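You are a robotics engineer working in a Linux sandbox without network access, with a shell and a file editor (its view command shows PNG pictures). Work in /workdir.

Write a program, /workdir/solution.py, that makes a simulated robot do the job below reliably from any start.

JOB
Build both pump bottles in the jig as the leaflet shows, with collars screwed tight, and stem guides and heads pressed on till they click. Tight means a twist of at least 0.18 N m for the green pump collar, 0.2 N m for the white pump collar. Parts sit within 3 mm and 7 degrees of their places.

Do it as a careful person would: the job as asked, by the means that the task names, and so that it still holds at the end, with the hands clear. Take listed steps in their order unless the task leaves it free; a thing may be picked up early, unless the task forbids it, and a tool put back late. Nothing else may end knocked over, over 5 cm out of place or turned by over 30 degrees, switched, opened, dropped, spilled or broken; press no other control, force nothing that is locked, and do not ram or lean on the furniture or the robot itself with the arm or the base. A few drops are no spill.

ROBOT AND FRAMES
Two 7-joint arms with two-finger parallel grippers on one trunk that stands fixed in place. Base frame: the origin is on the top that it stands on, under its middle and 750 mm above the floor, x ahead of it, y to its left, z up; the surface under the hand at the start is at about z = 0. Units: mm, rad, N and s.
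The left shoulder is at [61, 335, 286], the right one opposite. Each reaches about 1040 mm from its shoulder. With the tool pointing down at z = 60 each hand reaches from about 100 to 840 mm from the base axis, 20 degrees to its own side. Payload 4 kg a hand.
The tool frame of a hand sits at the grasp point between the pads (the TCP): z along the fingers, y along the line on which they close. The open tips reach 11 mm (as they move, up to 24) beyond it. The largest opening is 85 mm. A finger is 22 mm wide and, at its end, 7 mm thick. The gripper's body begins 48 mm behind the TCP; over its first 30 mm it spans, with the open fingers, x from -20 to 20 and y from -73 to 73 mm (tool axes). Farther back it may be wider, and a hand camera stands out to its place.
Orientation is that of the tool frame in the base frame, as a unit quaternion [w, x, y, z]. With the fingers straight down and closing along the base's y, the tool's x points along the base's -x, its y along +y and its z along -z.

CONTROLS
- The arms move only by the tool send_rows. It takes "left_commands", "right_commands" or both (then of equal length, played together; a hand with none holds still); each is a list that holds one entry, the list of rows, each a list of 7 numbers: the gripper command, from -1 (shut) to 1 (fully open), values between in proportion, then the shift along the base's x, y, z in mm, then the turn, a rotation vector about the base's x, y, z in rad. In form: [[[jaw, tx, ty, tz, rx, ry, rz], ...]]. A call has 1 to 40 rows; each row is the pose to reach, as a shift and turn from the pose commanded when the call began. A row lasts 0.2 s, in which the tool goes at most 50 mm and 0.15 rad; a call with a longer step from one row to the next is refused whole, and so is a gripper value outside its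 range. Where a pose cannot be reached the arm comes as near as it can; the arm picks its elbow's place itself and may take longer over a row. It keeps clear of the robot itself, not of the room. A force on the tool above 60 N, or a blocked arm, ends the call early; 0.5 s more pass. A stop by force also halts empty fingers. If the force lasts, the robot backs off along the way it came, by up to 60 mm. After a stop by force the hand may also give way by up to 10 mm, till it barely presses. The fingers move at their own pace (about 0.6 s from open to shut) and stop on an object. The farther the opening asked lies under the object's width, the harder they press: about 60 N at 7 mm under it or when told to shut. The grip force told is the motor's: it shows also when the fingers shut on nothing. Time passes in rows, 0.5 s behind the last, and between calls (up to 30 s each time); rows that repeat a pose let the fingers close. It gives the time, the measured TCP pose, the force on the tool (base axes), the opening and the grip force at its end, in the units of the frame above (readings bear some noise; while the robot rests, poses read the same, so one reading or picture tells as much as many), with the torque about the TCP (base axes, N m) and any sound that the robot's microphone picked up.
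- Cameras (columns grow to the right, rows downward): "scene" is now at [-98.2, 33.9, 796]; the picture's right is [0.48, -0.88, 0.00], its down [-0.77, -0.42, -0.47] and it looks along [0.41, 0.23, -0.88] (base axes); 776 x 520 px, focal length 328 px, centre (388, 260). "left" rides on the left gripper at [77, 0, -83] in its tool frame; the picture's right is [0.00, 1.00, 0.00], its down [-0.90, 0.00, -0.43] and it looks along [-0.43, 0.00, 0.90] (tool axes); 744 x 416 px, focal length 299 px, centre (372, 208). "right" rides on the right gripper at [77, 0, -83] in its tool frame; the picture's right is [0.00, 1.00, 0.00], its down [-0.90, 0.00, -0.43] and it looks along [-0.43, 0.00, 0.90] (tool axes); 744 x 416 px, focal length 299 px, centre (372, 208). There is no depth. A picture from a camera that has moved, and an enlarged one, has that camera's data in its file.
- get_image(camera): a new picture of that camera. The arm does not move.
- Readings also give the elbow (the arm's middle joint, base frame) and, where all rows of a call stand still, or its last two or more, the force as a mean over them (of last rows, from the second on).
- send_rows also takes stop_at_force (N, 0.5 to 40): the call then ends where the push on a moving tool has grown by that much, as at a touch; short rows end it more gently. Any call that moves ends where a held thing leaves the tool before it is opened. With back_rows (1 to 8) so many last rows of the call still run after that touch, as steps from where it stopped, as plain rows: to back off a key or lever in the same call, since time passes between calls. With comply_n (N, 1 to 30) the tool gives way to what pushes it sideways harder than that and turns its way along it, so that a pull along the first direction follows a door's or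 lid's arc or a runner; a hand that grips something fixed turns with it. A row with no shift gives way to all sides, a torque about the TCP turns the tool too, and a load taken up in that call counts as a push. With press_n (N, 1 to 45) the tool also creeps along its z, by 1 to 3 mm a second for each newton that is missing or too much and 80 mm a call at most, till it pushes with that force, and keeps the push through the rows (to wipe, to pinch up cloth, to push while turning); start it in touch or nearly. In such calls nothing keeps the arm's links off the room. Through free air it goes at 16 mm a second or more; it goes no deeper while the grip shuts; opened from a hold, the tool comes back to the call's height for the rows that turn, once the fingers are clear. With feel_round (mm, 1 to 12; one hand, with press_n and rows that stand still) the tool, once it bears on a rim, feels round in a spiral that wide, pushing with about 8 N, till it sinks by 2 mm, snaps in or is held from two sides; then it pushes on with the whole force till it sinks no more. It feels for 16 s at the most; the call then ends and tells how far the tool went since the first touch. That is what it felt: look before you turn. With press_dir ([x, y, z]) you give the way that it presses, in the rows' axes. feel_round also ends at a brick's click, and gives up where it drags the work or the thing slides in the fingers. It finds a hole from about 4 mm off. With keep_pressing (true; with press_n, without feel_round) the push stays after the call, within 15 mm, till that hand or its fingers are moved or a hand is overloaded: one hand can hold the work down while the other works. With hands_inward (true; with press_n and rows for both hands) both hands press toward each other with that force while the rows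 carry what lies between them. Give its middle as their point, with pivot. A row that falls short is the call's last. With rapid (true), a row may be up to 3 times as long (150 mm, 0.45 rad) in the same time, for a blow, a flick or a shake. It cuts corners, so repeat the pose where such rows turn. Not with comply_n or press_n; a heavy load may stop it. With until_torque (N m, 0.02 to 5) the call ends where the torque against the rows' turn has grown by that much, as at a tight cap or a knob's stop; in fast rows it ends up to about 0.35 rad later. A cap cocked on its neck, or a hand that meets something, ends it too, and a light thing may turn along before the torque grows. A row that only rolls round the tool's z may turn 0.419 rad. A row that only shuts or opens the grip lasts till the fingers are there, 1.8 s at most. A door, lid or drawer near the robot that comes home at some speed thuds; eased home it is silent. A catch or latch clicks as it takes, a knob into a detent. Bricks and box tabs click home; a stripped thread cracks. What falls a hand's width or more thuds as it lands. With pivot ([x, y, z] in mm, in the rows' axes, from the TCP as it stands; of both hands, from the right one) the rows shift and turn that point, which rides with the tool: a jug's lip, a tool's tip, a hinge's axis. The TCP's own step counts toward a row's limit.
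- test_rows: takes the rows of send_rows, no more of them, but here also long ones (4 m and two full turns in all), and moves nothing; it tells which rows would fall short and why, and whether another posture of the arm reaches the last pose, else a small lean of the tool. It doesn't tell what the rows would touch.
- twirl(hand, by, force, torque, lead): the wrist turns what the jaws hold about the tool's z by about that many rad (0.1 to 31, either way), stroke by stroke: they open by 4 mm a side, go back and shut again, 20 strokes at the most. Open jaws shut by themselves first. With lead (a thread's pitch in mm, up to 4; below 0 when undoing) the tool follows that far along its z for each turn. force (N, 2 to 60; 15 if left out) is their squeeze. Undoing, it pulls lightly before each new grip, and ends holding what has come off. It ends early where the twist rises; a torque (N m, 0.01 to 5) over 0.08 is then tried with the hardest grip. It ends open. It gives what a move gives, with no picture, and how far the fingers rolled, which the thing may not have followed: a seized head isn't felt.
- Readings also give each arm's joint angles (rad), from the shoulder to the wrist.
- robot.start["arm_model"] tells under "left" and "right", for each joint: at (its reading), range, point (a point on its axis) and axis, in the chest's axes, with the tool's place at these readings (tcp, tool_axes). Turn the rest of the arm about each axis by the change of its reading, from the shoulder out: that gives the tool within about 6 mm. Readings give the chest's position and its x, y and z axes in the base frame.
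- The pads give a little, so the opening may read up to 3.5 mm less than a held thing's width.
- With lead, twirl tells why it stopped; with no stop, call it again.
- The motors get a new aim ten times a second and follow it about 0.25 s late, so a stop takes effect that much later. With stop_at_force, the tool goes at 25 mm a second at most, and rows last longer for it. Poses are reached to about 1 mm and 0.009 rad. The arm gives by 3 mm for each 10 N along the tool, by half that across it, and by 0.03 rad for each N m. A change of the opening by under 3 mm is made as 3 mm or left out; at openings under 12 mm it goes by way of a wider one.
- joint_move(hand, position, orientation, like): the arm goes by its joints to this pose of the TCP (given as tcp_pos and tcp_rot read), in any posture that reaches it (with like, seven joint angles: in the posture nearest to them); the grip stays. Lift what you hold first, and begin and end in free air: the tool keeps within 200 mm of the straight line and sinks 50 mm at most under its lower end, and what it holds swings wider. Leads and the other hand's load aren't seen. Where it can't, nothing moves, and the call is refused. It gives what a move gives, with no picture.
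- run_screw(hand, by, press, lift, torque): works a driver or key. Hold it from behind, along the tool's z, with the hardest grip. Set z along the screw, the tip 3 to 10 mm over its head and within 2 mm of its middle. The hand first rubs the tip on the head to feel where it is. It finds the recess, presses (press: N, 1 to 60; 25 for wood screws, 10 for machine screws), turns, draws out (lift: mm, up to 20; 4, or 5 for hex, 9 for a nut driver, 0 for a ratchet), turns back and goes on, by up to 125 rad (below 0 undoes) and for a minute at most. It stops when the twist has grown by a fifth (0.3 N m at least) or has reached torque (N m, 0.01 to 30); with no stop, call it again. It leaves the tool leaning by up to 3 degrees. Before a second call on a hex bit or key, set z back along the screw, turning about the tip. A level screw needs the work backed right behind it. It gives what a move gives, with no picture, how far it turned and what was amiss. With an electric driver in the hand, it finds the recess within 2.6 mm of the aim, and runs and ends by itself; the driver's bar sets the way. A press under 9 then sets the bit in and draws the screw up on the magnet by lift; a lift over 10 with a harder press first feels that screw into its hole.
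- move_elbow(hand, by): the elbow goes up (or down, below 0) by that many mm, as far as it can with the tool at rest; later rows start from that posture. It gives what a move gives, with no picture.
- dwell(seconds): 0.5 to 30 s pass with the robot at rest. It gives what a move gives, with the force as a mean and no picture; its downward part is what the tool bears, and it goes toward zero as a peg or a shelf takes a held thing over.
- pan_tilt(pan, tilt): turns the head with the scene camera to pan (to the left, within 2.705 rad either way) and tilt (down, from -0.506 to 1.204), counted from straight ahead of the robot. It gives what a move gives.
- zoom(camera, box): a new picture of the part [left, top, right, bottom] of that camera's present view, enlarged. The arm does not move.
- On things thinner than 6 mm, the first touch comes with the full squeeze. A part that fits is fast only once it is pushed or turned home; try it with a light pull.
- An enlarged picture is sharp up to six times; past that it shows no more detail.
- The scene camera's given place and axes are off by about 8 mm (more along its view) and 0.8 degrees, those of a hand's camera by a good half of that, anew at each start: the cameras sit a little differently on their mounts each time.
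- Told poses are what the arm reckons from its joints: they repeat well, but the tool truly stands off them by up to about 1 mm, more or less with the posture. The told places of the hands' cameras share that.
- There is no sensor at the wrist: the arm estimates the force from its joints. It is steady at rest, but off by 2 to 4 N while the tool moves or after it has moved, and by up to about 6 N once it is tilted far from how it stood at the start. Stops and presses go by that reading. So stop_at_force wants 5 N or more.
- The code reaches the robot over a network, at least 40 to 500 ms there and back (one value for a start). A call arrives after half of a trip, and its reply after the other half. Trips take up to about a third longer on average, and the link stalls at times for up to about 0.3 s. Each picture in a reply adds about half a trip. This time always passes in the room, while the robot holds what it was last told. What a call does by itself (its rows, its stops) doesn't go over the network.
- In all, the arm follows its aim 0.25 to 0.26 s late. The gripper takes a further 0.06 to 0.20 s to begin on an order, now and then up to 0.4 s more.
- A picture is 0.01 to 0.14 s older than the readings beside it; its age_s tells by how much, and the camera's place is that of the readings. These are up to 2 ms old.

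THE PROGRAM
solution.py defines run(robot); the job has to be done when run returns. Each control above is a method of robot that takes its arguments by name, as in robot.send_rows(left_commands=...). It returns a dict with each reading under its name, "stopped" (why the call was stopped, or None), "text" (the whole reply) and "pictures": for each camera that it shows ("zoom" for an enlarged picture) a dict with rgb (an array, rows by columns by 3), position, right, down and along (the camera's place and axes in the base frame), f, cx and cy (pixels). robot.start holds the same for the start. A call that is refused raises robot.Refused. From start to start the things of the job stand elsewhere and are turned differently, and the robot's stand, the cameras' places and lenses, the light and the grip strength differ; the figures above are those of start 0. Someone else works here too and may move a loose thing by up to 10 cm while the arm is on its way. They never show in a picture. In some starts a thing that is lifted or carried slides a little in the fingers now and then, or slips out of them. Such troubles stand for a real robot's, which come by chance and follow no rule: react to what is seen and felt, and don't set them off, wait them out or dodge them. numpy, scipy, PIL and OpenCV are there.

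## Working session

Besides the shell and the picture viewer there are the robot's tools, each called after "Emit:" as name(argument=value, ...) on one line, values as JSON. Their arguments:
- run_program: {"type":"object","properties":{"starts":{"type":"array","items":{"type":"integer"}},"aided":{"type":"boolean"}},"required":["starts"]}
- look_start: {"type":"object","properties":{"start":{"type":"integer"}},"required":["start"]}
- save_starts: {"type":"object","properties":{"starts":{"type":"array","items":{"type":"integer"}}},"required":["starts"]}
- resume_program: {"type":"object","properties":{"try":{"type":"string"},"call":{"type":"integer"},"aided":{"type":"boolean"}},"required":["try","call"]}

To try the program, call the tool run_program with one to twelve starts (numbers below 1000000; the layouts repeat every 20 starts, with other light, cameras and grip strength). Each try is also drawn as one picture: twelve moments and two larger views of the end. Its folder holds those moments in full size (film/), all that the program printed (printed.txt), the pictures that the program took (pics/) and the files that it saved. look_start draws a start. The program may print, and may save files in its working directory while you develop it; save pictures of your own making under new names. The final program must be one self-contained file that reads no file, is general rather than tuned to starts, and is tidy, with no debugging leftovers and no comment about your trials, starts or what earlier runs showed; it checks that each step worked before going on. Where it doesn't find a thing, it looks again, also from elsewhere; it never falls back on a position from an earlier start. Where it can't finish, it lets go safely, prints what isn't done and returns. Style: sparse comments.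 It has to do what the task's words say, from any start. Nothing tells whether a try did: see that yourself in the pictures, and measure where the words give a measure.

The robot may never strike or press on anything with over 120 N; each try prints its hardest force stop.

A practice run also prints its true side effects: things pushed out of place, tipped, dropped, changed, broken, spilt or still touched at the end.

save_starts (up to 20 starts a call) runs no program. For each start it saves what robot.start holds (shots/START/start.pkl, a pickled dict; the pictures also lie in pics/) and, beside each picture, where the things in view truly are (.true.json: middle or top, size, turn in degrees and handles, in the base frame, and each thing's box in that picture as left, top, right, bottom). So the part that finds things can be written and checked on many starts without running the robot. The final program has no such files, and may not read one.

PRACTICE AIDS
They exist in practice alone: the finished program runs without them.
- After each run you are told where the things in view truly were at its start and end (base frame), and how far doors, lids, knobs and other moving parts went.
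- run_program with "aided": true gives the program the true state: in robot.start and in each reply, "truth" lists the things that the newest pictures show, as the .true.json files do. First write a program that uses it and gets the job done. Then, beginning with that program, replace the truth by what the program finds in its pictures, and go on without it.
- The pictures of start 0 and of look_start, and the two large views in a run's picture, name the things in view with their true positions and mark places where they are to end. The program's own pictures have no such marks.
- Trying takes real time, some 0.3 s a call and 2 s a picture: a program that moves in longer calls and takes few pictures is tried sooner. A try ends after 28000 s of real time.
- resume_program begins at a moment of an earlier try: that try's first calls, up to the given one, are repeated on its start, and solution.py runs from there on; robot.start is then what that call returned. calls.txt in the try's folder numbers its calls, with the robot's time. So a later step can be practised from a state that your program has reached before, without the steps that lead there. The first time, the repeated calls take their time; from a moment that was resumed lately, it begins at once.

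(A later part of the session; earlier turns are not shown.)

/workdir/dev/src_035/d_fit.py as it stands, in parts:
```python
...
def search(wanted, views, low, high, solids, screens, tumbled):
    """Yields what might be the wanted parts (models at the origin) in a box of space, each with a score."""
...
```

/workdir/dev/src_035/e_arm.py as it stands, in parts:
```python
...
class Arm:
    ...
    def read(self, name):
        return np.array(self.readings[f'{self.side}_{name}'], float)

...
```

```bash
cd /workdir && cat src/g_room.py
```

```text
# ---------------------------------------------------------------- finding the way round the work

COLOURS = ('blue', 'green'), ('brown', 'white')
SMALL_PARTS, TALL_PARTS, PATCH = vec(70, -195, 0), vec(60, 175, 0), vec(150, 125)
BOARD_HALF, PEGS = vec(122, 62), ((-100, 5.5, 14), (-60, 4.2, 19), (-20, 8, 19), (100, 4, 19))
ROUGH_BLOCKS = {    # to be kept clear of, from the jig's middle
    'parts board': [((-200, -400, 0), (300, -90, 70))],
    'rack': [((-130, 90, 0), (300, 400, 145))],
    'clutter': [((-45, -1400, 0), (900, -440, 20)), ((-45, -1400, 0), (900, -450, 75)), ((80, -1400, 0), (900, -468, 135)),
                ((340, -1400, 0), (900, -430, 270)), ((-110, -1400, 0), (900, -700, 270))]}


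class Pump:
    """A socket of the jig and what has been put into it."""

    def __init__(self, glass, trim, socket):
        self.glass, self.trim = glass, trim
        self.parts = {SOCKET: Part(SOCKET, glass, socket.copy())}
        self.axis = socket[:2].copy()
        self.turned, self.twist, self.tight = 0., 0., False

    def model(self, kind):
        colours = {BOTTLE: self.glass, CHAMBER: 'cream', PISTON: 'cream', BALL: 'steel', SPRING: 'steel'}
        return Part(kind, colours.get(kind, self.trim), bare=CHAMBER_BARE * (kind is CHAMBER))

    def fitted(self, kind, axes):
        """The part as it looks when it has just been put in."""
        foot = vec(*self.axis, kind.rest if kind is COLLAR else kind.seat)
        return Part(kind, self.model(kind).colour, foot, axes, {CHAMBER: CHAMBER_BARE, PISTON: 32.}.get(kind, 0.))

    def shift(self, shift):
        self.axis = self.axis + shift[:2]
        for part in self.parts.values():
            part.foot = part.foot + shift


class Bench:
    """Both arms, and what is known of the things round them."""

    def __init__(self, robot):
        self.robot, self.readings = robot, dict(robot.start)
        self.arms = [Arm(robot, side, self.readings) for side in SHOULDER]
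        self.left, self.right = self.arms
        self.fixed = [block((-300, -1200, -200), (1200, 1200, 0)), Rod(vec(0, 0, 0), vec(0, 0, 130), 65),
                      Rod(vec(0, 0, 0), vec(-40, 0, 850), 45)]
        self.fixed += [Rod(s * vec(1, 1, 0), s + 30 * UP, 58) for s in SHOULDER.values()]
        self.fittings, self.loose, self.pumps, self.pedestals = {}, [], [], []
        self.last_seen, self.fallen, self.vanished = {}, set(), []
        self.jig_doubted = self.jig_checked = False
        self.warmth = -.27

    def other(self, arm):
        return self.arms[arm is self.left]

    def known(self):
        return self.loose + [part for pump in self.pumps for part in pump.parts.values() if part.kind is not SOCKET]

    def ceiling(self):
        """The height over which things are carried."""
        return max([141] + [part.points()[:, 2].max() for part in self.known()]) + 18

    def solids(self, arm=None, without=()):
        things = self.fixed + [s for group in self.fittings.values() for s in group]
        things += [s for part in self.known() if part not in without for s in part.solids()]
        return things + (self.other(arm).solids() if arm else [])

    def make_way(self, arm):
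        self.other(arm).park(self.solids(self.other(arm)))

    def set_jig(self, sockets):
        self.sockets, self.jig = sockets, sockets.mean(0) * vec(1, 1, 0)
        along = unit(sockets[0] - sockets[1])
        self.jig_axes = np.stack([np.cross(along, UP), along, UP], 1)
        self.spout_axes = self.jig_axes @ about(2, np.pi / 2)
        self.fittings['jig'] = [Box(self.jig + UP * JIG_TOP / 2, self.jig_axes, (50.5, 90.5, JIG_TOP / 2))]

    def find_jig(self):
        """Finds the jig, the wall and the leaflet roughly, with the head's camera."""
        view = View(self.robot.start['pictures']['scene'])
        pan, tilt = self.readings['head pan, tilt']
        for turned in (0, .35, -.35, None):
            sockets = find_rings(view, vec(300, 100, 0), 500, 2.)
            if sockets is not None:
                break
            if turned is None:
                raise Trouble('the jig is not to be seen')
            if not turned:
                for arm in self.arms:
                    arm.park(self.solids(arm))
            self.robot.pan_tilt(pan=pan + turned, tilt=tilt)
            view = View(self.robot.get_image(camera='scene')['pictures']['scene'])
        self.set_jig(sockets)
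        (_, wall, into_wall), (_, leaflet, into_leaflet) = room_borders(view, self.jig)
        axes = np.stack([into_wall, np.cross(UP, into_wall), UP], 1)
        self.fittings['wall'] = [Box(wall + 195 * into_wall, axes, (200, 1500, 1500))]
        axes = np.stack([into_leaflet, np.cross(UP, into_leaflet), UP], 1) @ about(1, .38)
        self.fittings['leaflet'] = [Box(leaflet + 292 * axes[:, 0], axes, (300, 900, 310))]
        for name, blocks in ROUGH_BLOCKS.items():
            self.fittings[name] = [block(self.jig + low, self.jig + high) for low, high in blocks]

    def bounds(self):
        """The solids in which no part can lie; the wall and the leaflet are only roughly known."""
        (wall,), (leaflet,) = self.fittings['wall'], self.fittings['leaflet']
        fences = [Box(box.centre + doubt * box.R[:, 0], box.R, box.half) for box, doubt in ((wall, 40), (leaflet, 18))]
        parts = [solid for part in self.known() for solid in part.solids()]
        return self.fixed + fences + self.fittings['jig'] + self.fittings['clutter'] + parts

    def calibrate(self, arm):
        """Fits the camera's mounting and the jig's place to views of the two rings."""
        self.make_way(arm)
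        views, edges = [], []
        roll = np.pi / 2 if arm is self.left else -np.pi / 2
        for way, shift in ((1, -115), (1, 55), (-1, 55), (-1, -115), (0, -80), (0, 30), (2, -30)):
            arm.vantage(self.jig + vec(0, shift, JIG_TOP), 235, UP, [way * roll], self.solids(arm))
            view = arm.look(self.jig + grid([-65, 65], [-105, 105], [JIG_TOP]).reshape(-1, 3) @ self.jig_axes.T)
            rough = find_rings(view, self.jig, 140, 1.)
            note('cal', arm.side, arm.p, arm.joints(), rough is not None)  #dbg
            if rough is None:
                continue
            views.append(view)
            edges.append([ring_edge(view, centre) for centre in rough])
            if len(views) >= 4:
                arm.first_view.correct(fit_rings(views[-4:], edges[-4:], rough)[1])
                sockets, correction, misfit = fit_rings(views[-4:], edges[-4:], rough, more=pad_misfit(arm.first_view, arm.first_gap))
                if misfit < .5 and abs(correction).max() < 25:
                    self.set_jig(sockets)
                    bare = sockets.mean(0) + grid([-44, -40, 40, 44], [-6, 0, 6], [0]).reshape(-1, 3) @ self.jig_axes.T
                    arm.correction = correction
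                    arm.cast = np.median([tones(view.rectified(bare)) for view in views], (0, 1)) * vec(0, 1, 1)
                    note('fit', sockets[:, :2].ravel(), correction, arm.cast, round(misfit, 3))  #dbg
                    return
        raise Trouble(f'the {arm.side} camera does not see the jig well')

    def follow_jig(self, arm):
        """Where there is doubt, looks whether the jig has been moved; what stands in it goes along."""
        if not self.jig_doubted:
            return
        self.jig_doubted, self.jig_checked = False, True
        self.make_way(arm)
        arm.vantage(self.jig + JIG_TOP * UP, 380, UP, ALL_ROUND[::4], self.solids(arm))
        view = arm.look(self.jig + grid([-200, 200], [-200, 200], [JIG_TOP]).reshape(-1, 3))
        rough = find_rings(view, self.jig, 230, 1.)
        if rough is not None:
            sockets, _, misfit = fit_rings([view], [[ring_edge(view, centre) for centre in rough]], rough, arm.correction)
            note('jig', sockets - self.sockets, misfit)  #dbg
            if misfit < .8 and norm(sockets - self.sockets).max() > 2:
                for pump, shift in zip(self.pumps, sockets - self.sockets):
                    pump.shift(shift)
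                self.set_jig(sockets)

    def views_of(self, arm, centre, half):
        """Pictures of a level patch from four sides."""
        self.make_way(arm)
        corners, views = centre + grid([-half[0], half[0]], [-half[1], half[1]], [0]).reshape(-1, 3), []
        for azimuth in np.radians([-45, 45, 135, -135]):
            arm.vantage(centre, max(2.6 * half[1], 230) + centre[2] / 2, unit(UP + .55 * heading(azimuth)), [0, np.pi], self.solids(arm))
            views.append(develop(arm.look(corners), centre, self.warmth))
        return views

    def find_board(self, views, centre):
        """Finds the parts board by its outline; its pedestals bear the balls, and colours are judged against it."""
        span = np.arange(-250, 250, 1.)
        X = grid(centre[0] + span, centre[1] + span, [BOARD_TOP])[:, :, 0]
        mask, matches = np.float32(hull(views, 'not wood', X) * (abs(self.jig[1] - 200 - X[..., 1]) < 200)), []
        for axes in about(2, np.radians(np.arange(-12, 12.1, .5))):
            beyond = (abs(grid(np.arange(-145, 146), np.arange(-95, 96)) @ axes[:2, :2]) - BOARD_HALF).max(-1)
            within, round_it = (cv2.filter2D(mask, -1, np.float32(part / part.sum()), borderType=cv2.BORDER_CONSTANT)
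                                for part in (beyond < 0, abs(beyond - 3) < 3))
            score = np.where(within > .93, within - round_it, 0)
            matches.append((score.max(), X.reshape(-1, 3)[score.argmax()] * vec(1, 1, 0), axes))
        score, middle, axes = max(matches, key=lambda match: match[0])
        note('board', middle, round(score, 2), np.degrees(rotvec(axes)[2]))  #dbg
        if score < .65:
            return
        places = {x: [middle + axes @ vec(x, y, 0) for y in (-35, 25)] for x, _, _ in PEGS}
        self.fittings['parts board'] = [Box(middle, axes, (*BOARD_HALF, BOARD_TOP))]
        self.fittings['pegs'] = [Rod(foot, foot + top * UP, radius) for x, radius, top in PEGS for foot in places[x]]
        self.pedestals = [foot + BALL_FOOT * UP for foot in places[PEGS[0][0]]]
        top = middle + grid(*[np.arange(10 - half, half - 9, 4) for half in BOARD_HALF], [BOARD_TOP]).reshape(-1, 3) @ axes.T
        self.warmth = np.percentile([sample(view.tones, view.project(top)) @ vec(0, 1, -1) for view in views], 35)
        note('warmth', round(self.warmth, 3))  #dbg
        for view in views:
            develop(view, centre, self.warmth)

    def find_rack(self):
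        """Places the rack by the chambers that hang in it."""
        feet = [part.foot * vec(1, 1, 0) for part in self.loose if part.kind is CHAMBER and lean(part.R[:, 2]) < .2]
        if len(feet) == 2 and abs(norm(feet[0] - feet[1]) - 70) < 4:
            along, middle = unit(feet[0] - feet[1]), (feet[0] + feet[1]) / 2
            axes = np.stack([np.cross(along, UP), along, UP], 1)
            self.fittings['rack'] = [Box(middle + (RACK_TOP - 3) * UP, axes, (30, 70, 3))]
            self.fittings['rack posts'] = [Box(middle + axes @ vec(0, y, 62), axes, (28, 6, 62)) for y in (-62, 62)]
        elif feet and 'rack posts' not in self.fittings:
            self.fittings['rack'] = [Rod(foot, foot + RACK_TOP * UP, 45) for foot in feet]

    def screens(self, without=()):
        boxes = self.fittings['jig'] + (self.fittings['rack'] if 'rack posts' in self.fittings else [])
        return boxes + [box for part in self.known() if part not in without for box in part.screens()]

    def missing(self, *kinds):
        """Models of the parts of these kinds whose place is not known."""
        models = [pump.model(kind) for pump in self.pumps for kind in ORDER]
        for part in self.known() + [arm.held for arm in self.arms if arm.held]:
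            models.remove(next(model for model in models if str(model) == str(part)))
        return [model for model in models if model.kind in kinds]

    def at_place(self, part):
        return [other for other in self.loose if norm(other.middle() - part.middle()) < 5]

    def forget(self, part, taken=False):
        """Notes that a loose part is no longer at its place."""
        self.loose = [other for other in self.loose if other not in self.at_place(part)]
        self.last_seen[part.kind] = part.middle()
        self.vanished += [part] * (not taken)

    def suspicion(self, part):
        """How often such a part has been found gone from this place."""
        return sum(other.kind is part.kind and norm(other.middle() - part.middle()) < 8 for other in self.vanished)

    def survey(self, centre, kinds, tumbled=False):
        """Looks over a patch of the table for the missing parts of some kinds, and for those that have left it."""
        tall = tumbled or BOTTLE in kinds or CHAMBER in kinds
        arm = self.left if centre[1] > self.jig[1] - 60 else self.right
        views = self.views_of(arm, vec(*centre[:2], 70 if tall else 15), PATCH)
        self.find_board(views, centre)
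        for part in self.loose:
            screens = self.screens([part])
            if (abs(part.middle() - centre)[:2] < PATCH).all() and (support(part, views, screens)[1] > 15).sum() > 2:
                if rating(refined(part, views, screens), views, screens) < .3 and part.kind is not BALL:
                    note('gone', part, part.foot)  #dbg
                    self.forget(part)
                    kinds = [*kinds, part.kind]
        if self.missing(BALL) and BALL in kinds:
            self.find_balls(views)
        low, high = vec(*centre[:2] - PATCH - 45, 1), vec(*centre[:2] + PATCH + 45, 200 if tumbled else 146 if tall else 64)
        for group in ([CHAMBER], [kind for kind in ORDER if kind not in (CHAMBER, BALL)]):
            solids = self.bounds()
            found = search(self.missing(*set(group) & set(kinds)), views, low, high, solids, self.screens(), tumbled)
            self.admit([part for part in found if self.borne(part, solids)])
            self.find_rack()
        for model in self.missing(*kinds) if tumbled else ():
            if model.kind is BALL:
                self.find_strays(views, centre)
            elif model.colour in ('white', 'cream') and (abs(self.jig - centre)[:2] < PATCH).all():
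                self.find_on_jig(views, model)

    def borne(self, part, solids):
        """Whether a part so placed would neither stick in something nor float."""
        X = part.points()
        stuck = min(clearance(X, 0, solids), part.lowest()) < -3.5
        return not stuck and (part.lowest() < CHAMBER_FOOT + 3 or clearance(X, 0, self.solids()) < 3)

    def admit(self, found):
        """Takes the likeliest of the parts found for the missing ones."""
        for part in found:
            part.score -= .15 * self.suspicion(part)
        self.found = found  #dbg
        for part in sorted(found, key=lambda part: -part.score + .3 * (part.kind is SPRING)):
            wanted = str(part) in map(str, self.missing(part.kind))
            if wanted and part.score > .45 and not any(overlap(part, other) or overlap(other, part) for other in self.loose):
                note('found', part, part.foot, part.R[:, 2], round(part.score, 2))  #dbg
                self.loose.append(part)
                for box in self.fittings['leaflet']:
                    box.centre = box.centre + max(5 - box.distance(part.points()).min(), 0) * box.R[:, 0]

    def find_balls(self, views):
        screens = self.screens()
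        for part in [refined(Part(BALL, 'steel', foot), views, screens) for foot in self.pedestals]:
            note('ball', part.foot, rating(part, views, screens))  #dbg
            likely = rating(part, views, screens) >= .25 * (self.suspicion(part) + (BALL in self.last_seen))
            if self.missing(BALL) and likely and not any(overlap(part, other) for other in self.loose):
                self.loose.append(part)

    def find_strays(self, views, centre):
        """Looks for balls that have rolled over the table, the board or the jig."""
        X = vec(*centre[:2], BALL.height / 2) + grid(*[np.arange(-half, half, 1.5) for half in PATCH + 60], [0]).reshape(-1, 3)
        for name, top in (('parts board', BOARD_TOP), ('jig', JIG_TOP)):
            X[clearance(X[:, None], 0, self.fittings[name]) < 0] += top * UP
        X = X[clearance(X[:, None], 0, self.bounds() + self.fittings['parts board'] + self.fittings.get('pegs', [])) > 2.5]
        scores, found = ball_scores(views, X, self.screens()), []
        for _ in range(5):
            near = norm(X - X[scores.argmax()]) < 10
            middle = np.average(X[near], 0, np.maximum(scores[near] - .8 * scores.max(), 1e-9))
            found.append(Part(BALL, 'steel', middle - BALL.height / 2 * UP))
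            found[-1].score, scores[near] = ramp(scores.max(), 0, .17), 0
        note('strays', [(part.foot, round(part.score, 2)) for part in found])  #dbg
        self.admit(found)

    def find_on_jig(self, views, model):
        """Looks for a pale part on the pale jig, by the edges that the jig and the pumps do not account for."""
        lines = [self.jig + grid([-50, 50], [-90, 90], heights).reshape(-1, 3) @ self.jig_axes.T for heights in ([JIG_TOP], [0, JIG_TOP])]
        lines += [socket + radius * CIRCLE for socket in self.sockets for radius in (RING_RADIUS, 33, 30)]
        bodies = [part.foot + piece @ part.R.T for part in self.known() for piece in part.kind.pieces]
        blanks, screens = [blanked(view, lines, bodies) for view in views], self.screens()
        places = self.jig + grid(np.arange(-50, 51, 2), np.arange(-90, 91, 2), [JIG_TOP]).reshape(-1, 3) @ self.jig_axes.T
        found = [refined(guess, views, screens) for guess in outlined(model, blanks, places[cdist(places, self.sockets).min(1) > 32], 8)]
        for part in found:
            part.score = np.median(sharpness(part, views, screens)) - .2
        self.admit([part for part in found if self.borne(part, self.bounds())])

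    def hunt(self, kind, patches=None):
        """Looks for the missing parts of a kind, where one was last seen and then farther round."""
        usual, opposite = self.jig + ([TALL_PARTS, SMALL_PARTS] if kind in (BOTTLE, CHAMBER) else [SMALL_PARTS, TALL_PARTS])
        centres = [self.last_seen.get(kind, usual), usual, self.jig + vec(30, 0, 0)]
        centres += [usual + shift for shift in (vec(-130, 0, 0), vec(130, 0, 0), (usual - self.jig) * vec(0, .6, 0))]
        centres += [opposite, self.jig + vec(-130, 60, 0), vec(140, -130, 0)]
        for k, centre in enumerate(centres[:patches]):
            if self.missing(kind):
                try:
                    self.survey(centre, [kind], k > 0 or kind in self.fallen)
                except Trouble as trouble:
                    print(trouble)

    def free_spots(self, near):
        """A few bare places on the table with room round them and away from the pumps, and their costs."""
        X = self.jig + grid(np.arange(-80, 201, 20), np.arange(-340, 100, 20), [0]).reshape(-1, 3)
        room = clearance(X[:, None] + 3 * UP, 0, self.solids()[1:], 70.)
        apart = np.min([norm(X[:, :2] - pump.axis) for pump in self.pumps], 0)
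        cost = (70 - room) / 10 + np.maximum(150 - apart, 0) / 20 + norm((X - near)[:, :2]) / 150 + 99 * (room < 35)
        chosen = []
        for i in cheapest(cost, 200)[0]:
            if len(chosen) < 4 and all(norm(X[i] - X[k]) > 70 for k in chosen):
                chosen.append(i)
        return X[chosen], cost[chosen]

    def explore(self):
        self.find_jig()
        rough = self.jig
        self.calibrate(self.right)
        for box in (box for name in ('wall', 'leaflet', *ROUGH_BLOCKS) for box in self.fittings[name]):
            box.centre = box.centre + self.jig - rough
        self.pumps = [Pump(glass, trim, socket) for (glass, trim), socket in zip(COLOURS, self.sockets)]
        self.survey(self.jig + SMALL_PARTS, ORDER[2:])
        self.calibrate(self.left)
        self.survey(self.jig + TALL_PARTS, ORDER[:2])
```

```bash
cd /workdir && cat src/e_arm.py
```

```text
# ---------------------------------------------------------------- one arm and its camera

CAMERA_PLACE = vec(76.5, 0, -83)
TOOL_DOWN = np.diag([-1., 1., -1.])
PARKED = vec(0, -.42, 0, 1.35, 0, .95, 0)
SWIVELS = 0., -.45, .45
ALL_ROUND = np.arange(16) * np.pi / 8


class Arm:
    """One hand; p and R are the pose that it is commanded to."""

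    def __init__(self, robot, side, readings):
        self.robot, self.side, self.readings = robot, side, readings
        self.opening, self.failed = self.gap, []
        self.held, self.hold, self.grip_height = None, None, 0.
        self.resync()
        picture = robot.start['pictures'][side]
        self.mount = self.R.T @ View(picture).axes
        self.lens = picture['f'], vec(picture['cx'], picture['cy'])
        self.correction, self.cast = np.zeros(6), np.zeros(3)
        self.first_view, self.first_gap = self.view(picture), self.gap

    @property
    def gap(self):
        return float(self.read('finger_gap'))

    def read(self, name):
        return np.array(self.readings[f'{self.side}_{name}'], float)

    def joints(self):
        return self.read('joint angles') * JOINT_SIGNS[self.side]

    def measured(self):
        return self.read('tcp_pos'), Rotation.from_quat(np.roll(self.read('tcp_rot'), -1)).as_matrix()

    def resync(self):
        self.p, self.R = self.measured()

    def call(self, control, **arguments):
        reply = getattr(self.robot, control)(**arguments)
        self.readings.update(reply)
        return reply

    def rows(self, steps, **options):
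        """Sends rows of shift and turn; returns the reply."""
        jaw = float(np.clip(self.opening / 42.5 - 1, -1, 1))
        reply = self.call('send_rows', **{self.side + '_commands': [[[jaw, *map(float, s)] for s in steps]]}, **options)
        if reply['stopped'] or 'press_n' in options:
            self.resync()
        else:
            self.p, self.R = self.p + steps[-1][:3], turn(steps[-1][3:]) @ self.R
        return reply

    def line(self, p, R=None, step=40., **options):
        """Goes straight to a pose; returns why it stopped short, if it did."""
        change = np.r_[p - self.p, np.zeros(3) if R is None else rotvec(R @ self.R.T)]
        count = int(np.clip(np.ceil(max(norm(change[:3]) / step, norm(change[3:]) / .12)), 1, 39))
        return self.rows(np.outer(np.minimum(np.arange(1, count + 2) / count, 1), change), **options)['stopped']

    def move(self, p, R=None):
        """Goes straight through free air."""
        stopped = self.line(p, R, 30.)
        if stopped or norm(self.read('tcp_pos') - p) > 6:
            self.resync()
            raise Trouble(f"the {self.side} hand did not get through ({stopped or 'it fell short'})")

    def touch(self, p, step):
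        """Goes straight on, slowly, till it meets something; returns whether it did."""
        start, R, way = self.p, self.R, unit(p - self.p)
        if not self.line(p, step=step, stop_at_force=7):
            return False
        self.p, self.R = start + way * ((self.p - start) @ way), R
        return True

    def wobble(self, point):
        """Presses lightly while the tool rocks round a point."""
        turns, lever = np.r_[.06 * heading(np.arange(9) * np.pi / 3), np.zeros((2, 3))], point - self.p
        self.rows(np.c_[lever - turn(turns) @ lever, turns], press_n=6, press_dir=[0, 0, -1])

    def grip(self, opening):
        self.opening = opening
        self.rows(np.zeros((2, 6)))

    def ease(self):
        """Rises till the hand bears on nothing."""
        for _ in range(5):
            push = self.read('ft_force')[2]
            if push < 4:
                break
            self.line(self.p + .3 * push * UP)

    def clasp(self, part, hold):
        """Shuts the fingers on a part, which squares it between them."""
        self.grip(hold.width - 8.5 if hold is BELLY else 0)
        p, R = self.measured()
        held = part.carried(-R.T @ p, R.T)
        squared = rotvec(swing(held.R[:, 2], unit(held.R[:, 2] * vec(1, 0, 1))))
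        self.held, self.hold = moved(held, np.r_[0, -held.middle()[1], 0, squared]), hold
        self.grip_height = self.grasp()[0][2]
        note('   gap', self.gap, self.read('grasp_force'), held.middle())  #dbg

    def holds(self):
        return self.held is not None and abs(self.gap - self.hold.width) < 3.5

    def holding(self):
        """The held part where it is now."""
        if not self.holds():
            raise Trouble(f'the {self.held} is not between the fingers')
        return self.held.carried(*self.measured())

    def grasp(self):
        """The tool's place and axes in the held part's frame."""
        return -self.held.R.T @ self.held.foot, self.held.R.T

    def pose_for(self, foot, axes):
        """The tool's pose that gives the held part this foot and these axes; a round part keeps its roll."""
        R = axes @ self.held.R.T if self.held.kind is HEAD else swing(self.R @ self.held.R[:, 2], axes[:, 2]) @ self.R
        return foot - R @ self.held.foot, R

    def release(self):
        """Lets go of the held part and returns it."""
        self.ease()
        part, self.held = self.holding(), None
        self.grip(self.hold.width + 10)
        return part

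    def jump(self, p, R, u):
        """Goes by the joints, to the posture nearest to u."""
        quaternion = np.roll(Rotation.from_matrix(R).as_quat(), 1)
        reply = self.call('joint_move', hand=self.side, position=p.tolist(), orientation=quaternion.tolist(),
                          like=(u * JOINT_SIGNS[self.side]).tolist())
        self.p, self.R = p, R
        if reply['stopped']:
            self.resync()
            raise Trouble(f"the {self.side} arm was stopped on its way ({reply['stopped']})")

    def look(self, X):
        """An enlarged picture that takes in the points X."""
        f, middle = self.lens
        q = (X - self.p - self.R @ CAMERA_PLACE) @ self.R @ self.mount
        uv = np.clip(q[:, :2] / np.maximum(q[:, 2:], 1) * f + middle, 0, 2 * middle)
        half = middle * np.clip((np.ptp(uv, axis=0) / 2 / middle).max(), 1 / 6, 1)
        centre = np.clip((uv.min(0) + uv.max(0)) / 2, half, 2 * middle - half)
        reply = self.call('zoom', camera=self.side, box=np.r_[centre - half, centre + half].tolist())
        return self.view(reply['pictures']['zoom'])

    def view(self, picture):
        view = View(picture, cast=self.cast)
        p, R = self.read('tcp_pos'), view.axes @ self.mount.T
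        view.hand, view.told = (p, R), (p + R @ CAMERA_PLACE, view.axes)
        view.screens = finger_boxes(p, R, self.gap)
        view.correct(self.correction)
        view.index = len(self.robot.log) - 1  #dbg
        return view

    def spheres(self, p, R, elbow, wrist, gap, load=None):
        """The hand, the arm and a load as spheres, for each pose."""
        hand, radii = hand_spheres(gap)
        if load:
            hand, radii = (np.concatenate(pair) for pair in zip((hand, radii), load.spheres()))
        links, link_radii = arm_spheres(self.side, elbow, wrist)
        return np.concatenate([p[..., None, :] + hand @ R.swapaxes(-1, -2), links], -2), np.r_[radii, link_radii]

    def solids(self):
        wrist = self.p - HAND * self.R[:, 2]
        X, radii = self.spheres(self.p, self.R, self.read('elbow'), wrist, self.gap, self.held)
        return [ball(x, r + 10) for x, r in zip(X, radii)] + [ball(self.p, self.gap / 2 + 25)]

    def postures(self, p, R, gap, solids, swivels=SWIVELS):
        """For each swivel and pose: joint angles, the margin to the arm's limits and the room round hand and arm."""
        results = []
        for swivel in swivels:
            u, margin = inverse(self.side, p, R, swivel)
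            room = np.full(len(p), -1.)
            ok = margin > 0
            if ok.any():
                room[ok] = clearance(*self.spheres(*forward(self.side, u[ok]), gap), solids)
            results.append((u, margin, room))
        return [np.array(column) for column in zip(*results)]

    def all_paths(self, stops, R, gap, solids, swivels=SWIVELS):
        """For each swivel and each straight path through stops (count, n, 3): the postures along it, and its cost."""
        stops = np.concatenate([stops[:1]] + [[(a + b) / 2, b] for a, b in zip(stops, stops[1:])])
        shape = len(swivels), *stops.shape[:2]
        u, margin, room = self.postures(stops.reshape(-1, 3), np.tile(R, (len(stops), 1, 1)), gap, solids, swivels)
        u, margin, room = u.reshape(*shape, 7), margin.reshape(shape).min(1), room.reshape(shape).min(1)
        cramped = sum(np.maximum(125 - norm(stops[0, :, :2] - shoulder[:2]), 0) for shoulder in SHOULDER.values()) / 5
        return u, (awkwardness(u).max(1) + .5 * np.abs(swivels)[:, None] + np.maximum(20 - margin, 0) / 10 + tightness(room) + cramped
                   + 99 * ((margin < 2) | (abs(np.diff(u, axis=1)).max((1, 3)) > .9)))

    def paths(self, stops, R, gap, solids):
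        """The best first posture for each path, and its cost."""
        u, cost = self.all_paths(stops, R, gap, solids)
        return u[cost.argmin(0), 0, np.arange(len(R))], cost.min(0)

    def room_on_way(self, stops, solids):
        """By how much the swings through these postures are roomier than they need be."""
        u = np.concatenate([a + np.linspace(0, 1, 25)[:, None] * (b - a) for a, b in zip(stops, stops[1:])])
        p, R, elbow, wrist = forward(self.side, u)
        tips = p[:, None] + finger_points(self.gap) @ R.swapaxes(-1, -2)
        room = np.minimum(clearance(*self.spheres(p, R, elbow, wrist, self.gap, self.held), solids),
                          clearance(tips, 5, solids))
        return room.min() - min(14, room[0] - 2, max(room[-1], -6) - 2)

    def routes(self, start, end, solids):
        """The free ways between two postures, as lists of postures to pass; the direct one first."""
        def toward_park(u, share):
            return u + share * (np.r_[PARKED[:6], u[6]] - u)
        middle = (start + end) / 2
        detours = np.random.default_rng(0).normal(size=(150, 7)) * np.outer(np.linspace(.05, .5, 150), [1, 1, 0, 1, 0, 1, 0])
        ways = [[]] + [[u] for u in middle + detours if .4 < u[3] < 2.4 and abs(u[5]) < 1.9]
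        ways += [[toward_park(start, share), toward_park(end, share)] for share in (.15, .3, .6)] + [[toward_park(middle, 1)]]
        narrow = []
        for way in ways:
            room = self.room_on_way([start, *way, end], solids)
            if room >= 0:
                yield way
            elif room > -10:
                narrow.append((room, way))
        yield from (way for _, way in sorted(narrow, key=lambda pair: -pair[0]))

    def travel(self, p, R, u, solids):
        """Goes by the joints to a pose; returns False if there is no way."""
        for _ in range(3):
            start = self.joints()
            for way in islice(self.routes(start, u, solids), 12):
                try:
                    for via in way:
                        self.jump(*forward(self.side, via)[:2], via)
                    self.jump(p, R, u)
                    return True
                except self.robot.Refused as refusal:
                    note('refused', refusal)  #dbg
                    if abs(self.joints() - start).max() > .01:
                        break
            else:
                break
        return False

    def parked(self):
        return abs(self.joints() - PARKED)[:6].max() < .2

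    def park(self, solids):
        u = np.r_[PARKED[:6], np.clip(self.joints()[6], -2, 2)]
        if self.parked() or self.travel(*forward(self.side, u)[:2], u, solids):
            return
        self.line(self.p + 80 * UP * (self.p[2] < 400))
        if not self.travel(*forward(self.side, u)[:2], u, solids):
            raise Trouble(f'the {self.side} arm cannot get out of the way')

    def vantage(self, target, distance, side, rolls, solids, slants=(2, 15, 28, 40)):
        """Brings the camera to look at a target from about the given side (a unit vector), with about one of the rolls."""
        azimuths = np.arange(12 if any(slants) else 1) * np.pi / 6
        azimuth, slant, roll = grid(azimuths, np.radians(slants), ALL_ROUND).reshape(-1, 3).T
        out = heading(azimuth) * np.sin(slant)[:, None] + UP * np.cos(slant)[:, None]
        R = swing(UP, out) @ about(2, roll) @ np.diag([1., -1., -1.]) @ about(0, -.22) @ self.mount.T
        p = target + distance * out - R @ (CAMERA_PLACE + self.mount @ self.correction[:3])
        u, margin, room = self.postures(p, R, self.gap, solids)
        behind_trunk = (p - HAND * R[:, :, 2])[:, 0] < -40
        cost = (3 * norm(out - side) + abs(wrap(np.subtract.outer(roll, rolls))).min(1) + .15 * abs(u - self.joints()).max(-1)
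                + awkwardness(u) + .3 * np.abs(SWIVELS)[:, None] + 99 * ((margin < 12) | (room < 15) | behind_trunk))
        for k, i in zip(*cheapest(cost, 30)):
            if self.travel(p[i], R[i], u[k, i], solids):
                return
        raise Trouble(f'the {self.side} camera cannot get a view')
```

```bash
cd /workdir && grep -n "None is not" -B14 -A6 runs/035_start414/out.txt | cut -c1-220 | head -60; echo ------; grep -n "take steel ball" -A6 runs/035_start414/out.txt | cut -c1-220 | head -50; echo; grep -n "take steel ball" -A6 runs/035_start402/out.txt | cut -c1-220 | head -30
```

```text
45-[89 301s]    felt [0. 0.] [ 0.2  -0.28] 8.5 [-1.5  0.8 -0.1]
46-[94 306s]    check blue bottle [-0.51 -0.19  0.07  0.    0.01  0.  ] 0.84 fill 0.62
47-[100 319s] take brown bottle left cost 0.6 slant 0.00 37.0 [322.95 468.62   6.05] [ 0.1  -0.09 -0.01  0.    0.    0.  ] 0.83
48-[103 325s]    gap 23.5 30.1 [-0.39 -0.12 69.15]
49-[106 331s]    TEXT joint_move ['heard: thud', 'stopped (left hand): the held thing left the tool; the commanded pose is now the measured one']
50-the left arm was stopped on its way (stopped (left hand): the held thing left the tool; the commanded pose is now the measured one)
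51-[106 331s] TROUBLE 
52-[117 354s] board [ 86.7 107.2   0. ] 0.0 -12.000000000000002
53-[117 354s] found brown bottle [442.32 296.35  28.97] [-0.87  0.49  0.  ] 0.7
54-[124 392s] take brown bottle right cost 6.0 slant 1.82 71.0 [446.48 293.68  28.98] [ 4.1  -2.77 -0.   -0.   -0.    0.  ] 0.8
55-[127 397s]    gap 55.6 17.2 [-18.74  -0.15  19.66]
56-[129 401s] hand over brown bottle right 0.3 [349.99 -14.49 332.72] [-0.25  0.96 -0.11] [-0.   -0.36 -0.93] [  0.     0.   130.47]
57-[135 425s]    gap 0.0 24.3 [-0.01 -0.11 69.28]
58-[135 425s]    forces [-0.7  1.7  1.5] [-0.6  1.1  0.7] 55.6
59:the None is not between the fingers
60-[137 428s] TROUBLE 
61-[143 444s]    in hand True [-2.5  1.5  0. ] 0.81 [-2.97 -0.1   2.01 -0.   -0.01 -0.  ]
62-[146 452s]    set down brown bottle [ 511.3  -120.18   26.88] [ 510.97 -120.44   29.  ] [-0.87  0.5   0.  ]
63-[156 476s] board [ 208.39 -339.83    0.  ] 0.0 -12.000000000000002
64-[156 476s] found brown bottle [432.41 -75.54  28.99] [ 0.87 -0.5   0.  ] 0.89
65-[162 513s] take brown bottle right cost 5.5 slant 1.57 71.0 [433.17 -75.34  28.99] [ 0.56 -0.16 -0.01  0.    0.   -0.01] 0.89
------
```

```bash
cd /workdir && grep -n "take.* ball" -A7 runs/035_start414/out.txt | cut -c1-220 | head -50; echo; grep -n "take.* ball" -A7 runs/035_start402/out.txt | cut -c1-220 | head -30; echo; cat src/c_parts.py
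```

```text
89:[240 666s] take ball left cost 3.5 slant 0.00 21.8 [252.23  25.06  13.1 ] [ 0.04 -0.49 -0.    0.    0.    0.  ] 1.0
90-[243 672s]    gap 8.8 29.8 [-0.1  -0.03 22.05]
91-[247 681s]    in hand False [ 0.  0. -0.] 0.96 [-0.1  -0.08 -0.04  0.   -0.   -0.  ]
92-[247 681s]    sight [ 0.4 -0.2  0. ] 0.92 [278.16 296.82] [82]
93-[250 684s]    felt [0. 0.] [ 0.3  -0.02] 142.9 [-0.7  0.7  0.3]
94-[254 689s]    bore ball 1.01
95:[261 702s] take ball left cost 4.5 slant 0.00 21.8 [252.23  84.58  13.1 ] [ 0.06 -0.69  0.   -0.    0.    0.  ] 1.0
96-[264 708s]    gap 8.8 29.8 [ 0.19  0.15 22.15]
97-[266 711s]    TEXT send_rows ['heard: thud', 'stopped in row 5 (left hand): the held thing left the tool; the commanded pose is now the measured one']
98-the ball is not between the fingers
99-[266 711s] TROUBLE 
100-[267 712s]    TEXT dwell ['heard: thud, thud']
101-[279 738s] board [352.2  60.3   0. ] 0.85 0.0
102-[279 738s] warmth -0.277
--
197:[443 1261s] take ball right cost 4.3 slant 0.00 21.8 [452.03  86.54   6.  ] [-1.96 -5.51  0.   -0.   -0.    0.  ] 0.06
198-the ball is not where it was
199-[443 1261s] TROUBLE 
200-[454 1278s] board [352.99  60.06   0.  ] 0.88 0.0
201-[454 1278s] warmth -0.276
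202-[454 1278s] ball [255.86  26.79  13.1 ] 0.07459192276000977
203-[454 1278s] ball [255.72  85.84  13.1 ] 0.020083618164062497
204-[454 1278s] strays [(array([336.11, -50.29,   0.  ]), np.float32(0.29)), (array([576.45, 120.78,  -0.  ]), np.float32(0.28)), (array([306.43, -12.96,  -0.  ]), np.float32(0.22)), (array([507.17,  96.06,  -0.  ]), np.

59:[150 361s] take ball left cost 3.2 slant 0.00 21.8 [252.05  25.77  13.1 ] [-0.34  0.67  0.   -0.   -0.    0.  ] 0.92
60-[153 366s]    gap 8.8 38.4 [ 0.2  -0.18 21.74]
61-[157 373s]    in hand False [ 0.  0. -0.] 1.0 [-0.05  0.09 -0.06  0.    0.   -0.  ]
62-[157 373s]    sight [-0.2 -0.4  0. ] 0.87 [277.28 297.1 ] [81]
63-[160 376s]    felt [0. 0.] [-0.13 -0.23] 142.4 [2.3 1.7 3.4]
64-[164 380s]    bore ball 1.01
65:[171 395s] take ball right cost 3.9 slant 0.00 21.8 [252.95  85.15  13.1 ] [ 0.52  0.27 -0.   -0.    0.    0.  ] 1.0
66-[174 401s]    gap 8.8 38.1 [ 0.19  0.   21.95]
67-[177 406s]    TEXT joint_move ['heard: thud', 'stopped (right hand): the held thing left the tool; the commanded pose is now the measured one']
68-the right arm was stopped on its way (stopped (right hand): the held thing left the tool; the commanded pose is now the measured one)
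69-[177 406s] TROUBLE 
70-[188 426s] board [352.9  60.5   0. ] 0.98 0.0
71-[188 426s] warmth -0.285
72-[188 426s] ball [252.29  28.87  13.1 ] 0.10133056640624999

# ---------------------------------------------------------------- the parts

CIRCLE = heading(np.linspace(0, 2 * np.pi, 48, endpoint=False))


def lathe(*profile):
    """Points of a convex solid of revolution, from pairs of height and radius."""
    return np.concatenate([r * CIRCLE + z * UP for z, r in profile])


@dataclass
class Hold:
    """Where the fingers go on a part; heights count from the end that is away from the hand."""
    width: float
    levels: tuple       # how far down the fingers may come, the best first
    top: float          # how far up the part has that width
    slants: tuple       # of the hand against the part's axis


@dataclass(eq=False)
class Kind:
    """A shape in its own frame: the origin at its foot, z along its axis, x along a spout."""
    name: str
    pieces: list        # convex, for its outline
    rods: list          # from, to and radius, for keeping clear of it
    hold: Hold          # from the top, for putting it in
    entry: float        # its foot's height over the table where it may first touch the pump,
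    rest: float         # where it is put down
    seat: float         # and where it ends
    heels: tuple = ()   # holds from the foot, for turning it over
    mouth: float = 0.   # the radii of its openings, at the top and at the foot
    cavity: float = 0.
    poses: tuple = ()   # which way is up when it has fallen over

    def __post_init__(self):
        self.height, self.width = max(piece[:, 2].max() for piece in self.pieces), self.hold and self.hold.width


SPOUT = np.array([(x, side * y, z) for x, y, low, high in ((8, 8.3, 18.5, 21), (17, 5.3, 18, 21.5), (36.8, 2.5, 17.2, 20))
                  for side in (-1, 1) for z in (low, high)])
SPHERE = [(4.4 - 4.4 * np.cos(a), 4.4 * np.sin(a)) for a in np.linspace(.2, np.pi - .2, 9)]
SQUARE, ANY = (0, .2), (0, .25, .5, .8, 1.08, 1.32, 1.57)
SIDE = vec(1, 0, 0)
BELLY = Hold(58, (55, 70), 119, ANY)

BOTTLE = Kind('bottle', [lathe((0, 26), (3, 29), (88, 29), (95, 26.5), (100, 21), (104, 12)), lathe((104, 12), (122, 12))],
              [(0, 94, 29), (94, 103, 24), (103, 122, 12)], Hold(24, (106.5, 110), 122, ANY[:5]), 36, 8, 8,
              heels=(BELLY,), mouth=12, poses=(SIDE,))
CHAMBER = Kind('chamber', [lathe((0, 3), (57, 3)), lathe((57, 4.2), (62.5, 4.2)), lathe((62.5, 4.2), (72, 9.8), (126, 9.8)),
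                           lathe((113, 12), (116, 12))], [(0, 62, 4), (62, 126, 9.8), (113, 116, 12)],
               Hold(19.6, (117.5,), 126, ANY[:5]), 70, 17, 17,
               heels=(Hold(19.6, (28, 20), 54, ANY), Hold(6, (76, 96), 126, ANY[4:])), mouth=8.2, poses=(vec(1, 0, .04),))
BALL = Kind('ball', [lathe(*SPHERE)], [(0, 8.8, 4.4)], Hold(8.8, (2,), 8.8, (0, .3, .6)), 146, 84.6, 84.6)
SPRING = Kind('spring', [lathe((.5, 6.8), (29.5, 6.8))], [(0, 30, 6.8)], Hold(13.6, (15, 18, 12, 8.5), 30, ANY), 146, 90, 90,
              poses=(SIDE,))
PISTON = Kind('piston', [lathe((0, 4), (45, 4)), lathe((6, 7.8), (16.5, 7.8)), lathe((45, 3.2), (54, 3.2))],
              [(0, 54, 4), (6, 16.5, 7.8)], Hold(8, (31.5, 35, 26, 20), 45, ANY), 145, 114, 114,
              heels=(Hold(15.6, (32, 36), 48, ANY),), mouth=2, poses=(vec(1, 0, -.12),))
COLLAR = Kind('collar', [lathe((0, 14.65), (17, 14.65), (18.5, 13.5))], [(0, 18.5, 14.6)],
              Hold(29.1, (6, 9.5), 17, SQUARE), 146, 121, 114.5,
              heels=(Hold(29.1, (10.5,), 18.5, ANY),), mouth=10.3, cavity=13, poses=(SIDE, -UP))
GUIDE = Kind('guide', [lathe((0, 11.8), (11, 11.8), (12, 10.9))], [(0, 12, 11.8)], Hold(23.6, (4, 6), 11.5, SQUARE), 171, 135, 134,
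             heels=(Hold(23.6, (6,), 12, ANY),), mouth=4.4, cavity=10, poses=(SIDE, -UP))
HEAD = Kind('head', [lathe((0, 5.4), (8.5, 5.4)), lathe((8.5, 10.8), (18, 10.8)), lathe((18.4, 12.2), (21, 11.1), (22, 6)),
                     SPOUT[:8], SPOUT[4:]], [(0, 8.5, 5.4), (8.5, 22, 12)], Hold(24, (11, 14.5), 21, SQUARE), 171, 166, 159.5,
            heels=(Hold(10.8, (15,), 22, ANY),), cavity=3.1, poses=(vec(-.26, .95, .16), vec(-.26, -.95, .16), -UP))
SOCKET = Kind('socket', [lathe((0, RING_RADIUS))], [], None, 0, JIG_TOP, JIG_TOP)
ORDER = BOTTLE, CHAMBER, BALL, SPRING, PISTON, COLLAR, GUIDE, HEAD
RACK_TOP, CHAMBER_BARE, NECK, MOUTH = 128., 113., 130., 143.
BOARD_TOP, BALL_FOOT, HEAD_FOOT, CHAMBER_FOOT = 6., 13.1, 12., 15.


class Part:
    """A part, or a guess at one; its outline counts only from the height bare upward."""

    def __init__(self, kind, colour, foot=np.zeros(3), R=np.eye(3), bare=0.):
        self.kind, self.colour, self.foot, self.R, self.bare = kind, colour, foot, R, bare
        self.score = 0.

    def __str__(self):
        return f'{self.colour} {self.kind.name}' if self.colour in ('blue', 'brown', 'green', 'white') else self.kind.name

    def at(self, height):
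        return self.foot + height * self.R[:, 2]

    def middle(self):
        return self.at((self.kind.height + self.bare) / 2)

    def points(self):
        P = np.concatenate(self.kind.pieces)
        return self.foot + P[P[:, 2] >= self.bare] @ self.R.T

    def lowest(self):
        return self.foot[2] + (np.concatenate(self.kind.pieces) @ self.R[2]).min()

    def solids(self):
        rods = [Rod(self.at(low), self.at(high), r) for low, high, r in self.kind.rods]
        if self.kind is HEAD:
            rods.append(Rod(self.at(19), self.at(18) + 37 * self.R[:, 0], 4.5))
        return rods

    def spheres(self):
        rows = [(*self.at(h), r + 2) for low, high, r in self.kind.rods for h in np.linspace(low + r / 2, high, 2 + int((high - low) / 25))]
        rows = np.array(rows + [(*self.at(19) + 28 * self.R[:, 0], 11)] * (self.kind is HEAD))
        return rows[:, :3], rows[:, 3]

    def carried(self, p, R):
        """A copy, taken from the frame at p with axes R into the outer one."""
        return Part(self.kind, self.colour, p + R @ self.foot, R @ self.R)

    def flipped(self):
        return Part(self.kind, self.colour, self.at(self.kind.height), self.R @ about(0, np.pi))

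    def settlings(self):
        """The turns that would bring it to each of the attitudes in which it rests on a level."""
        roll = np.eye(3) if self.kind is HEAD else about(2, np.arctan2(self.R[2, 1], self.R[2, 0]))
        return rotvec(swing(unit(np.array([UP, *self.kind.poses])) @ (self.R @ roll).T, UP))

    def screens(self):
        """Boxes that stand for it where it hides something."""
        boxes = [Box(self.at((low + high) / 2), self.R, (.9 * r, .9 * r, (high - low) / 2)) for low, high, r in self.kind.rods]
        return boxes + ([Box(self.at(19) + 23 * self.R[:, 0], self.R, (14, 6, 3))] if self.kind is HEAD else [])

    def outline(self, view, screens=()):
        """Points on its visible outline, their pixels, outward normals, and which of them rim an opening."""
        clouds = [self.foot + piece @ self.R.T for piece in self.kind.pieces]
        above = (view.eye - self.foot) @ self.R[:, 2]
        if self.kind.mouth and above > self.kind.height + 30:
            clouds.append(self.at(self.kind.height) + self.kind.mouth * CIRCLE @ self.R.T)
        elif self.kind.cavity and above < -30:
            clouds.append(self.foot + self.kind.cavity * CIRCLE @ self.R.T)
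        hulls = []
        for X in clouds:
            uv = view.project(X)
            order = cv2.convexHull(uv.astype(np.float32), returnPoints=False)[:, 0]
            order = np.r_[order, order[0]]
            step = np.diff(uv[order], axis=0)
            hulls.append((X[order], uv[order], unit(step[:, ::-1] * vec(1, -1)), np.r_[0, np.cumsum(norm(step))]))
        scale, rows = view.scale(self.middle()), []
        spacing = scale * (1 + (self.kind.height - self.bare) / 50)
        for k, (X, uv, normals, run) in enumerate(hulls):
            at = np.arange(spacing / 2, run[-1], spacing)
            edge = np.searchsorted(run, at) - 1
            share = ((at - run[edge]) / np.diff(run)[edge])[:, None]
            points = X[edge] + share * (X[edge + 1] - X[edge])
            pixels, inner = view.project(points), k == len(self.kind.pieces)
            keep = (points - self.foot) @ self.R[:, 2] >= self.bare - .1
            for j, (_, corners, outward, _) in enumerate(hulls[:len(self.kind.pieces)]):
                if j != k and not inner:
                    keep &= (pixels @ outward.T - (corners[:-1] * outward).sum(1)).max(1) > .4 * scale
            rows.append((points[keep], pixels[keep], normals[edge][keep], np.full(keep.sum(), inner)))
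        X, uv, n, inner = (np.concatenate(column) for column in zip(*rows))
        keep = view.shows(uv, 1.5 * scale)
        beside = X + .7 * n @ view.axes[:, :2].T
        for screen in (*view.screens, *screens):
            if norm(np.cross(screen.centre - view.eye, unit(self.middle() - view.eye))) < screen.size + self.kind.height / 2 + 30:
                keep &= ~screen.hides(view.eye, beside)
        return X[keep], uv[keep], n[keep], inner[keep]
```

```bash
cd /workdir && for d in runs/02[4-9]_* runs/03*; do f=$d/out.txt; [ -f $f ] || continue; python3 - $f <<'E'
import sys,re
L=open(sys.argv[1]).read().splitlines()
last=None
for i,l in enumerate(L):
    m=re.search(r'\] take (.*?) (left|right) cost',l)
    if m: last=m.group(1); li=i
    if 'left the tool' in l and 'TEXT' in l:
        print(sys.argv[1][5:-8], last, '|', i-li, '|', l[:90])
E
done 2>/dev/null | cut -c1-170
```

```text
025_start215 ball | 2 | [133 291s]    TEXT joint_move ['heard: thud, thud', 'stopped (left hand): the held thing l
028_start213 white guide | 2 | [676 1406s]    TEXT send_rows ['stopped in row 4 (left hand): the held thing left the tool
028_start214 white guide | 2 | [520 1048s]    TEXT send_rows ['heard: thud', 'stopped in row 6 (right hand): the held thi
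029_start235 chamber | 2 | [384 1095s]    TEXT send_rows ['stopped in row 4 (left hand): the held thing left the tool
029_start235 ball | 2 | [507 1381s]    TEXT send_rows ['heard: thud', 'stopped in row 3 (left hand): the held thin
030_start305 ball | 2 | [131 321s]    TEXT send_rows ['heard: thud', 'stopped in row 5 (left hand): the held thing
031_start243 green head | 3 | [622 1443s]    TEXT joint_move ['heard: thud', 'stopped (right hand): the held thing left 
031_start252 brown bottle | 2 | [69 203s]    TEXT send_rows ['stopped in row 6 (left hand): the held thing left the tool; 
031_start252 spring | 2 | [225 538s]    TEXT send_rows ['stopped in row 6 (left hand): the held thing left the tool;
031_start252 spring | 2 | [330 772s]    TEXT joint_move ['heard: thud', 'stopped (right hand): the held thing left t
031_start255 ball | 2 | [161 427s]    TEXT joint_move ['heard: thud', 'stopped (left hand): the held thing left th
031_start259 ball | 2 | [206 476s]    TEXT send_rows ['stopped in row 6 (left hand): the held thing left the tool;
034_start409 green head | 3 | [548 1150s]    TEXT joint_move ['heard: thud', 'stopped (right hand): the held thing left 
035_start402 ball | 2 | [177 406s]    TEXT joint_move ['heard: thud', 'stopped (right hand): the held thing left t
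035_start414 blue bottle | 2 | [50 174s]    TEXT joint_move ['heard: thud', 'stopped (left hand): the held thing left the
035_start414 brown bottle | 2 | [106 331s]    TEXT joint_move ['heard: thud', 'stopped (left hand): the held thing left th
035_start414 ball | 2 | [266 711s]    TEXT send_rows ['heard: thud', 'stopped in row 5 (left hand): the held thing
035_start415 piston | 2 | [217 538s]    TEXT send_rows ['heard: thud', 'stopped in row 6 (right hand): the held thin
```

```bash
cd /workdir && grep -n "def in_hand" -A32 src/d_fit.py; for d in runs/028_* runs/030_* runs/034* runs/035*; do f=$d/out.txt; [ -f $f ] || continue; python3 - $f <<'E'
import sys,re
L=open(sys.argv[1]).read().splitlines()
last=None
for i,l in enumerate(L):
    m=re.search(r'\] take (.*?) (left|right) cost \S+ slant (\S+)',l)
    if m: last=m.group(1)+' '+m.group(3); li=i
    if 'in hand True' in l:
        print(sys.argv[1][5:-8], last, '|', i-li, '|', l[:110])
E
done 2>/dev/null | cut -c1-170
```

```text
147:def in_hand(expected, view):
148-    """Where a held part is; it can only have slid or turned along the pads."""
149-    if expected.kind is SPRING:     # its coils give edges wherever it is
150-        return expected
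151-    R = view.hand[1]
152-    x, z, pitch = grid(np.arange(-3, 3.1, .5), np.arange(-8, 8.1, .5), np.arange(-10, 11) * .03 * (expected.kind is not BALL)).reshape(-1, 3).T
153-    changes = np.c_[np.outer(x, R[:, 0]) + np.outer(z, R[:, 2]), np.outer(pitch, R[:, 1])]
154-    scores = edge_scores([expected], [view], (), changes)
155-    best = np.argmax(scores - .012 * abs(x) - .008 * abs(z) - .25 * abs(pitch))
156-    slid = scores[best] > scores[(abs(x) < 1.1) & (abs(z) < 1.1) & (abs(pitch) < .04)].max() + .08
157-    guess = moved(expected, changes[best] * slid)
158-    part = fit(guess, [view], (), leeway(vec(1, .4, 1.5) if slid else vec(.3, .3, .3), vec(.004, .04 if slid else .006), .02, R), (), (1.5, 1, .8, .8))
159-    note('   in hand', slid, np.r_[x[best], z[best], pitch[best]], round(scores[best], 2), difference(part, expected) @ np.kron(np.eye(2), R))  #dbg
160-    return part
161-
162-
163-def support(part, views, screens=()):
164-    """For each view, how well the part's colour fills its outline and ends there, and how many points tell."""
165-    scores, counts = [], []
166-    for view in views:
167-        X, uv, normals, inner = part.outline(view, screens)
168-        uv, out = uv[~inner], normals[~inner] * view.scale(part.middle())
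169-        values = sample(view.maps[part.colour], uv[:, None] + out[:, None] * vec(-2.5, -1.2, 1.3, 2.5)[:, None]) if len(uv) else np.zeros((1, 4))
170-        scores.append(np.maximum(values[:, :2].mean(1) - values[:, 2:].mean(1), 0).mean())
171-        counts.append(len(uv))
172-    return vec(*scores), vec(*counts)
173-
174-
175-def sharpness(part, views, screens=()):
176-    """For each view, the share of the outline that lies on an edge."""
177-    shares = []
178-    for view in views:
179-        X, uv, normals, inner = part.outline(view, screens)
028_start210 piston 1.57 | 2 | [268 689s]    in hand True [-2.5   4.5  -0.06] 0.9 [-2.7   0.15  5.22  0.   -0.06  0.  ]
030_start316 blue bottle 0.25 | 2 | [66 180s]    in hand True [-3.   4.5  0. ] 0.88 [-2.59  0.29  3.37 -0.   -0.01 -0.  ]
034_start400 piston 0.25 | 2 | [226 564s]    in hand True [-3.    0.    0.09] 0.93 [-2.88  0.37 -0.12  0.    0.1   0.  ]
034_start403 brown bottle 0.25 | 2 | [71 203s]    in hand True [-1.  3.  0.] 0.92 [-1.18 -0.05  2.94  0.   -0.    0.  ]
034_start406 piston 1.08 | 2 | [242 517s]    in hand True [-2.    3.5  -0.03] 0.83 [-1.91 -0.01  3.07  0.   -0.04 -0.01]
034_start409 brown bottle 0.00 | 2 | [93 256s]    in hand True [-3.    0.   -0.03] 0.94 [-3.4  -0.02 -0.08 -0.   -0.04 -0.  ]
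034_start411 brown bottle 0.00 | 2 | [108 293s]    in hand True [-2.    8.   -0.06] 0.76 [-2.88  0.13 10.38 -0.   -0.05  0.  ]
034_start411 brown bottle 0.00 | 11 | [126 323s]    in hand True [2.   5.5  0.09] 0.89 [ 2.56 -0.11  3.56 -0.    0.08 -0.  ]
035_start402 blue bottle 0.25 | 2 | [69 216s]    in hand True [-1.5  3.5  0. ] 0.91 [-1.09  0.39  2.63 -0.   -0.   -0.  ]
035_start404 white collar 0.00 | 2 | [377 891s]    in hand True [ 0. -3.  0.] 0.82 [ 0.35  0.04 -3.67 -0.   -0.01  0.  ]
035_start414 brown bottle 1.82 | 7 | [143 444s]    in hand True [-2.5  1.5  0. ] 0.81 [-2.97 -0.1   2.01 -0.   -0.01 -0.  ]
035_start420 white guide 0.20 | 2 | [526 1117s]    in hand True [ 0.   -3.5   0.03] 0.69 [-0.18 -0.02 -3.26  0.    0.03 -0.  ]
```

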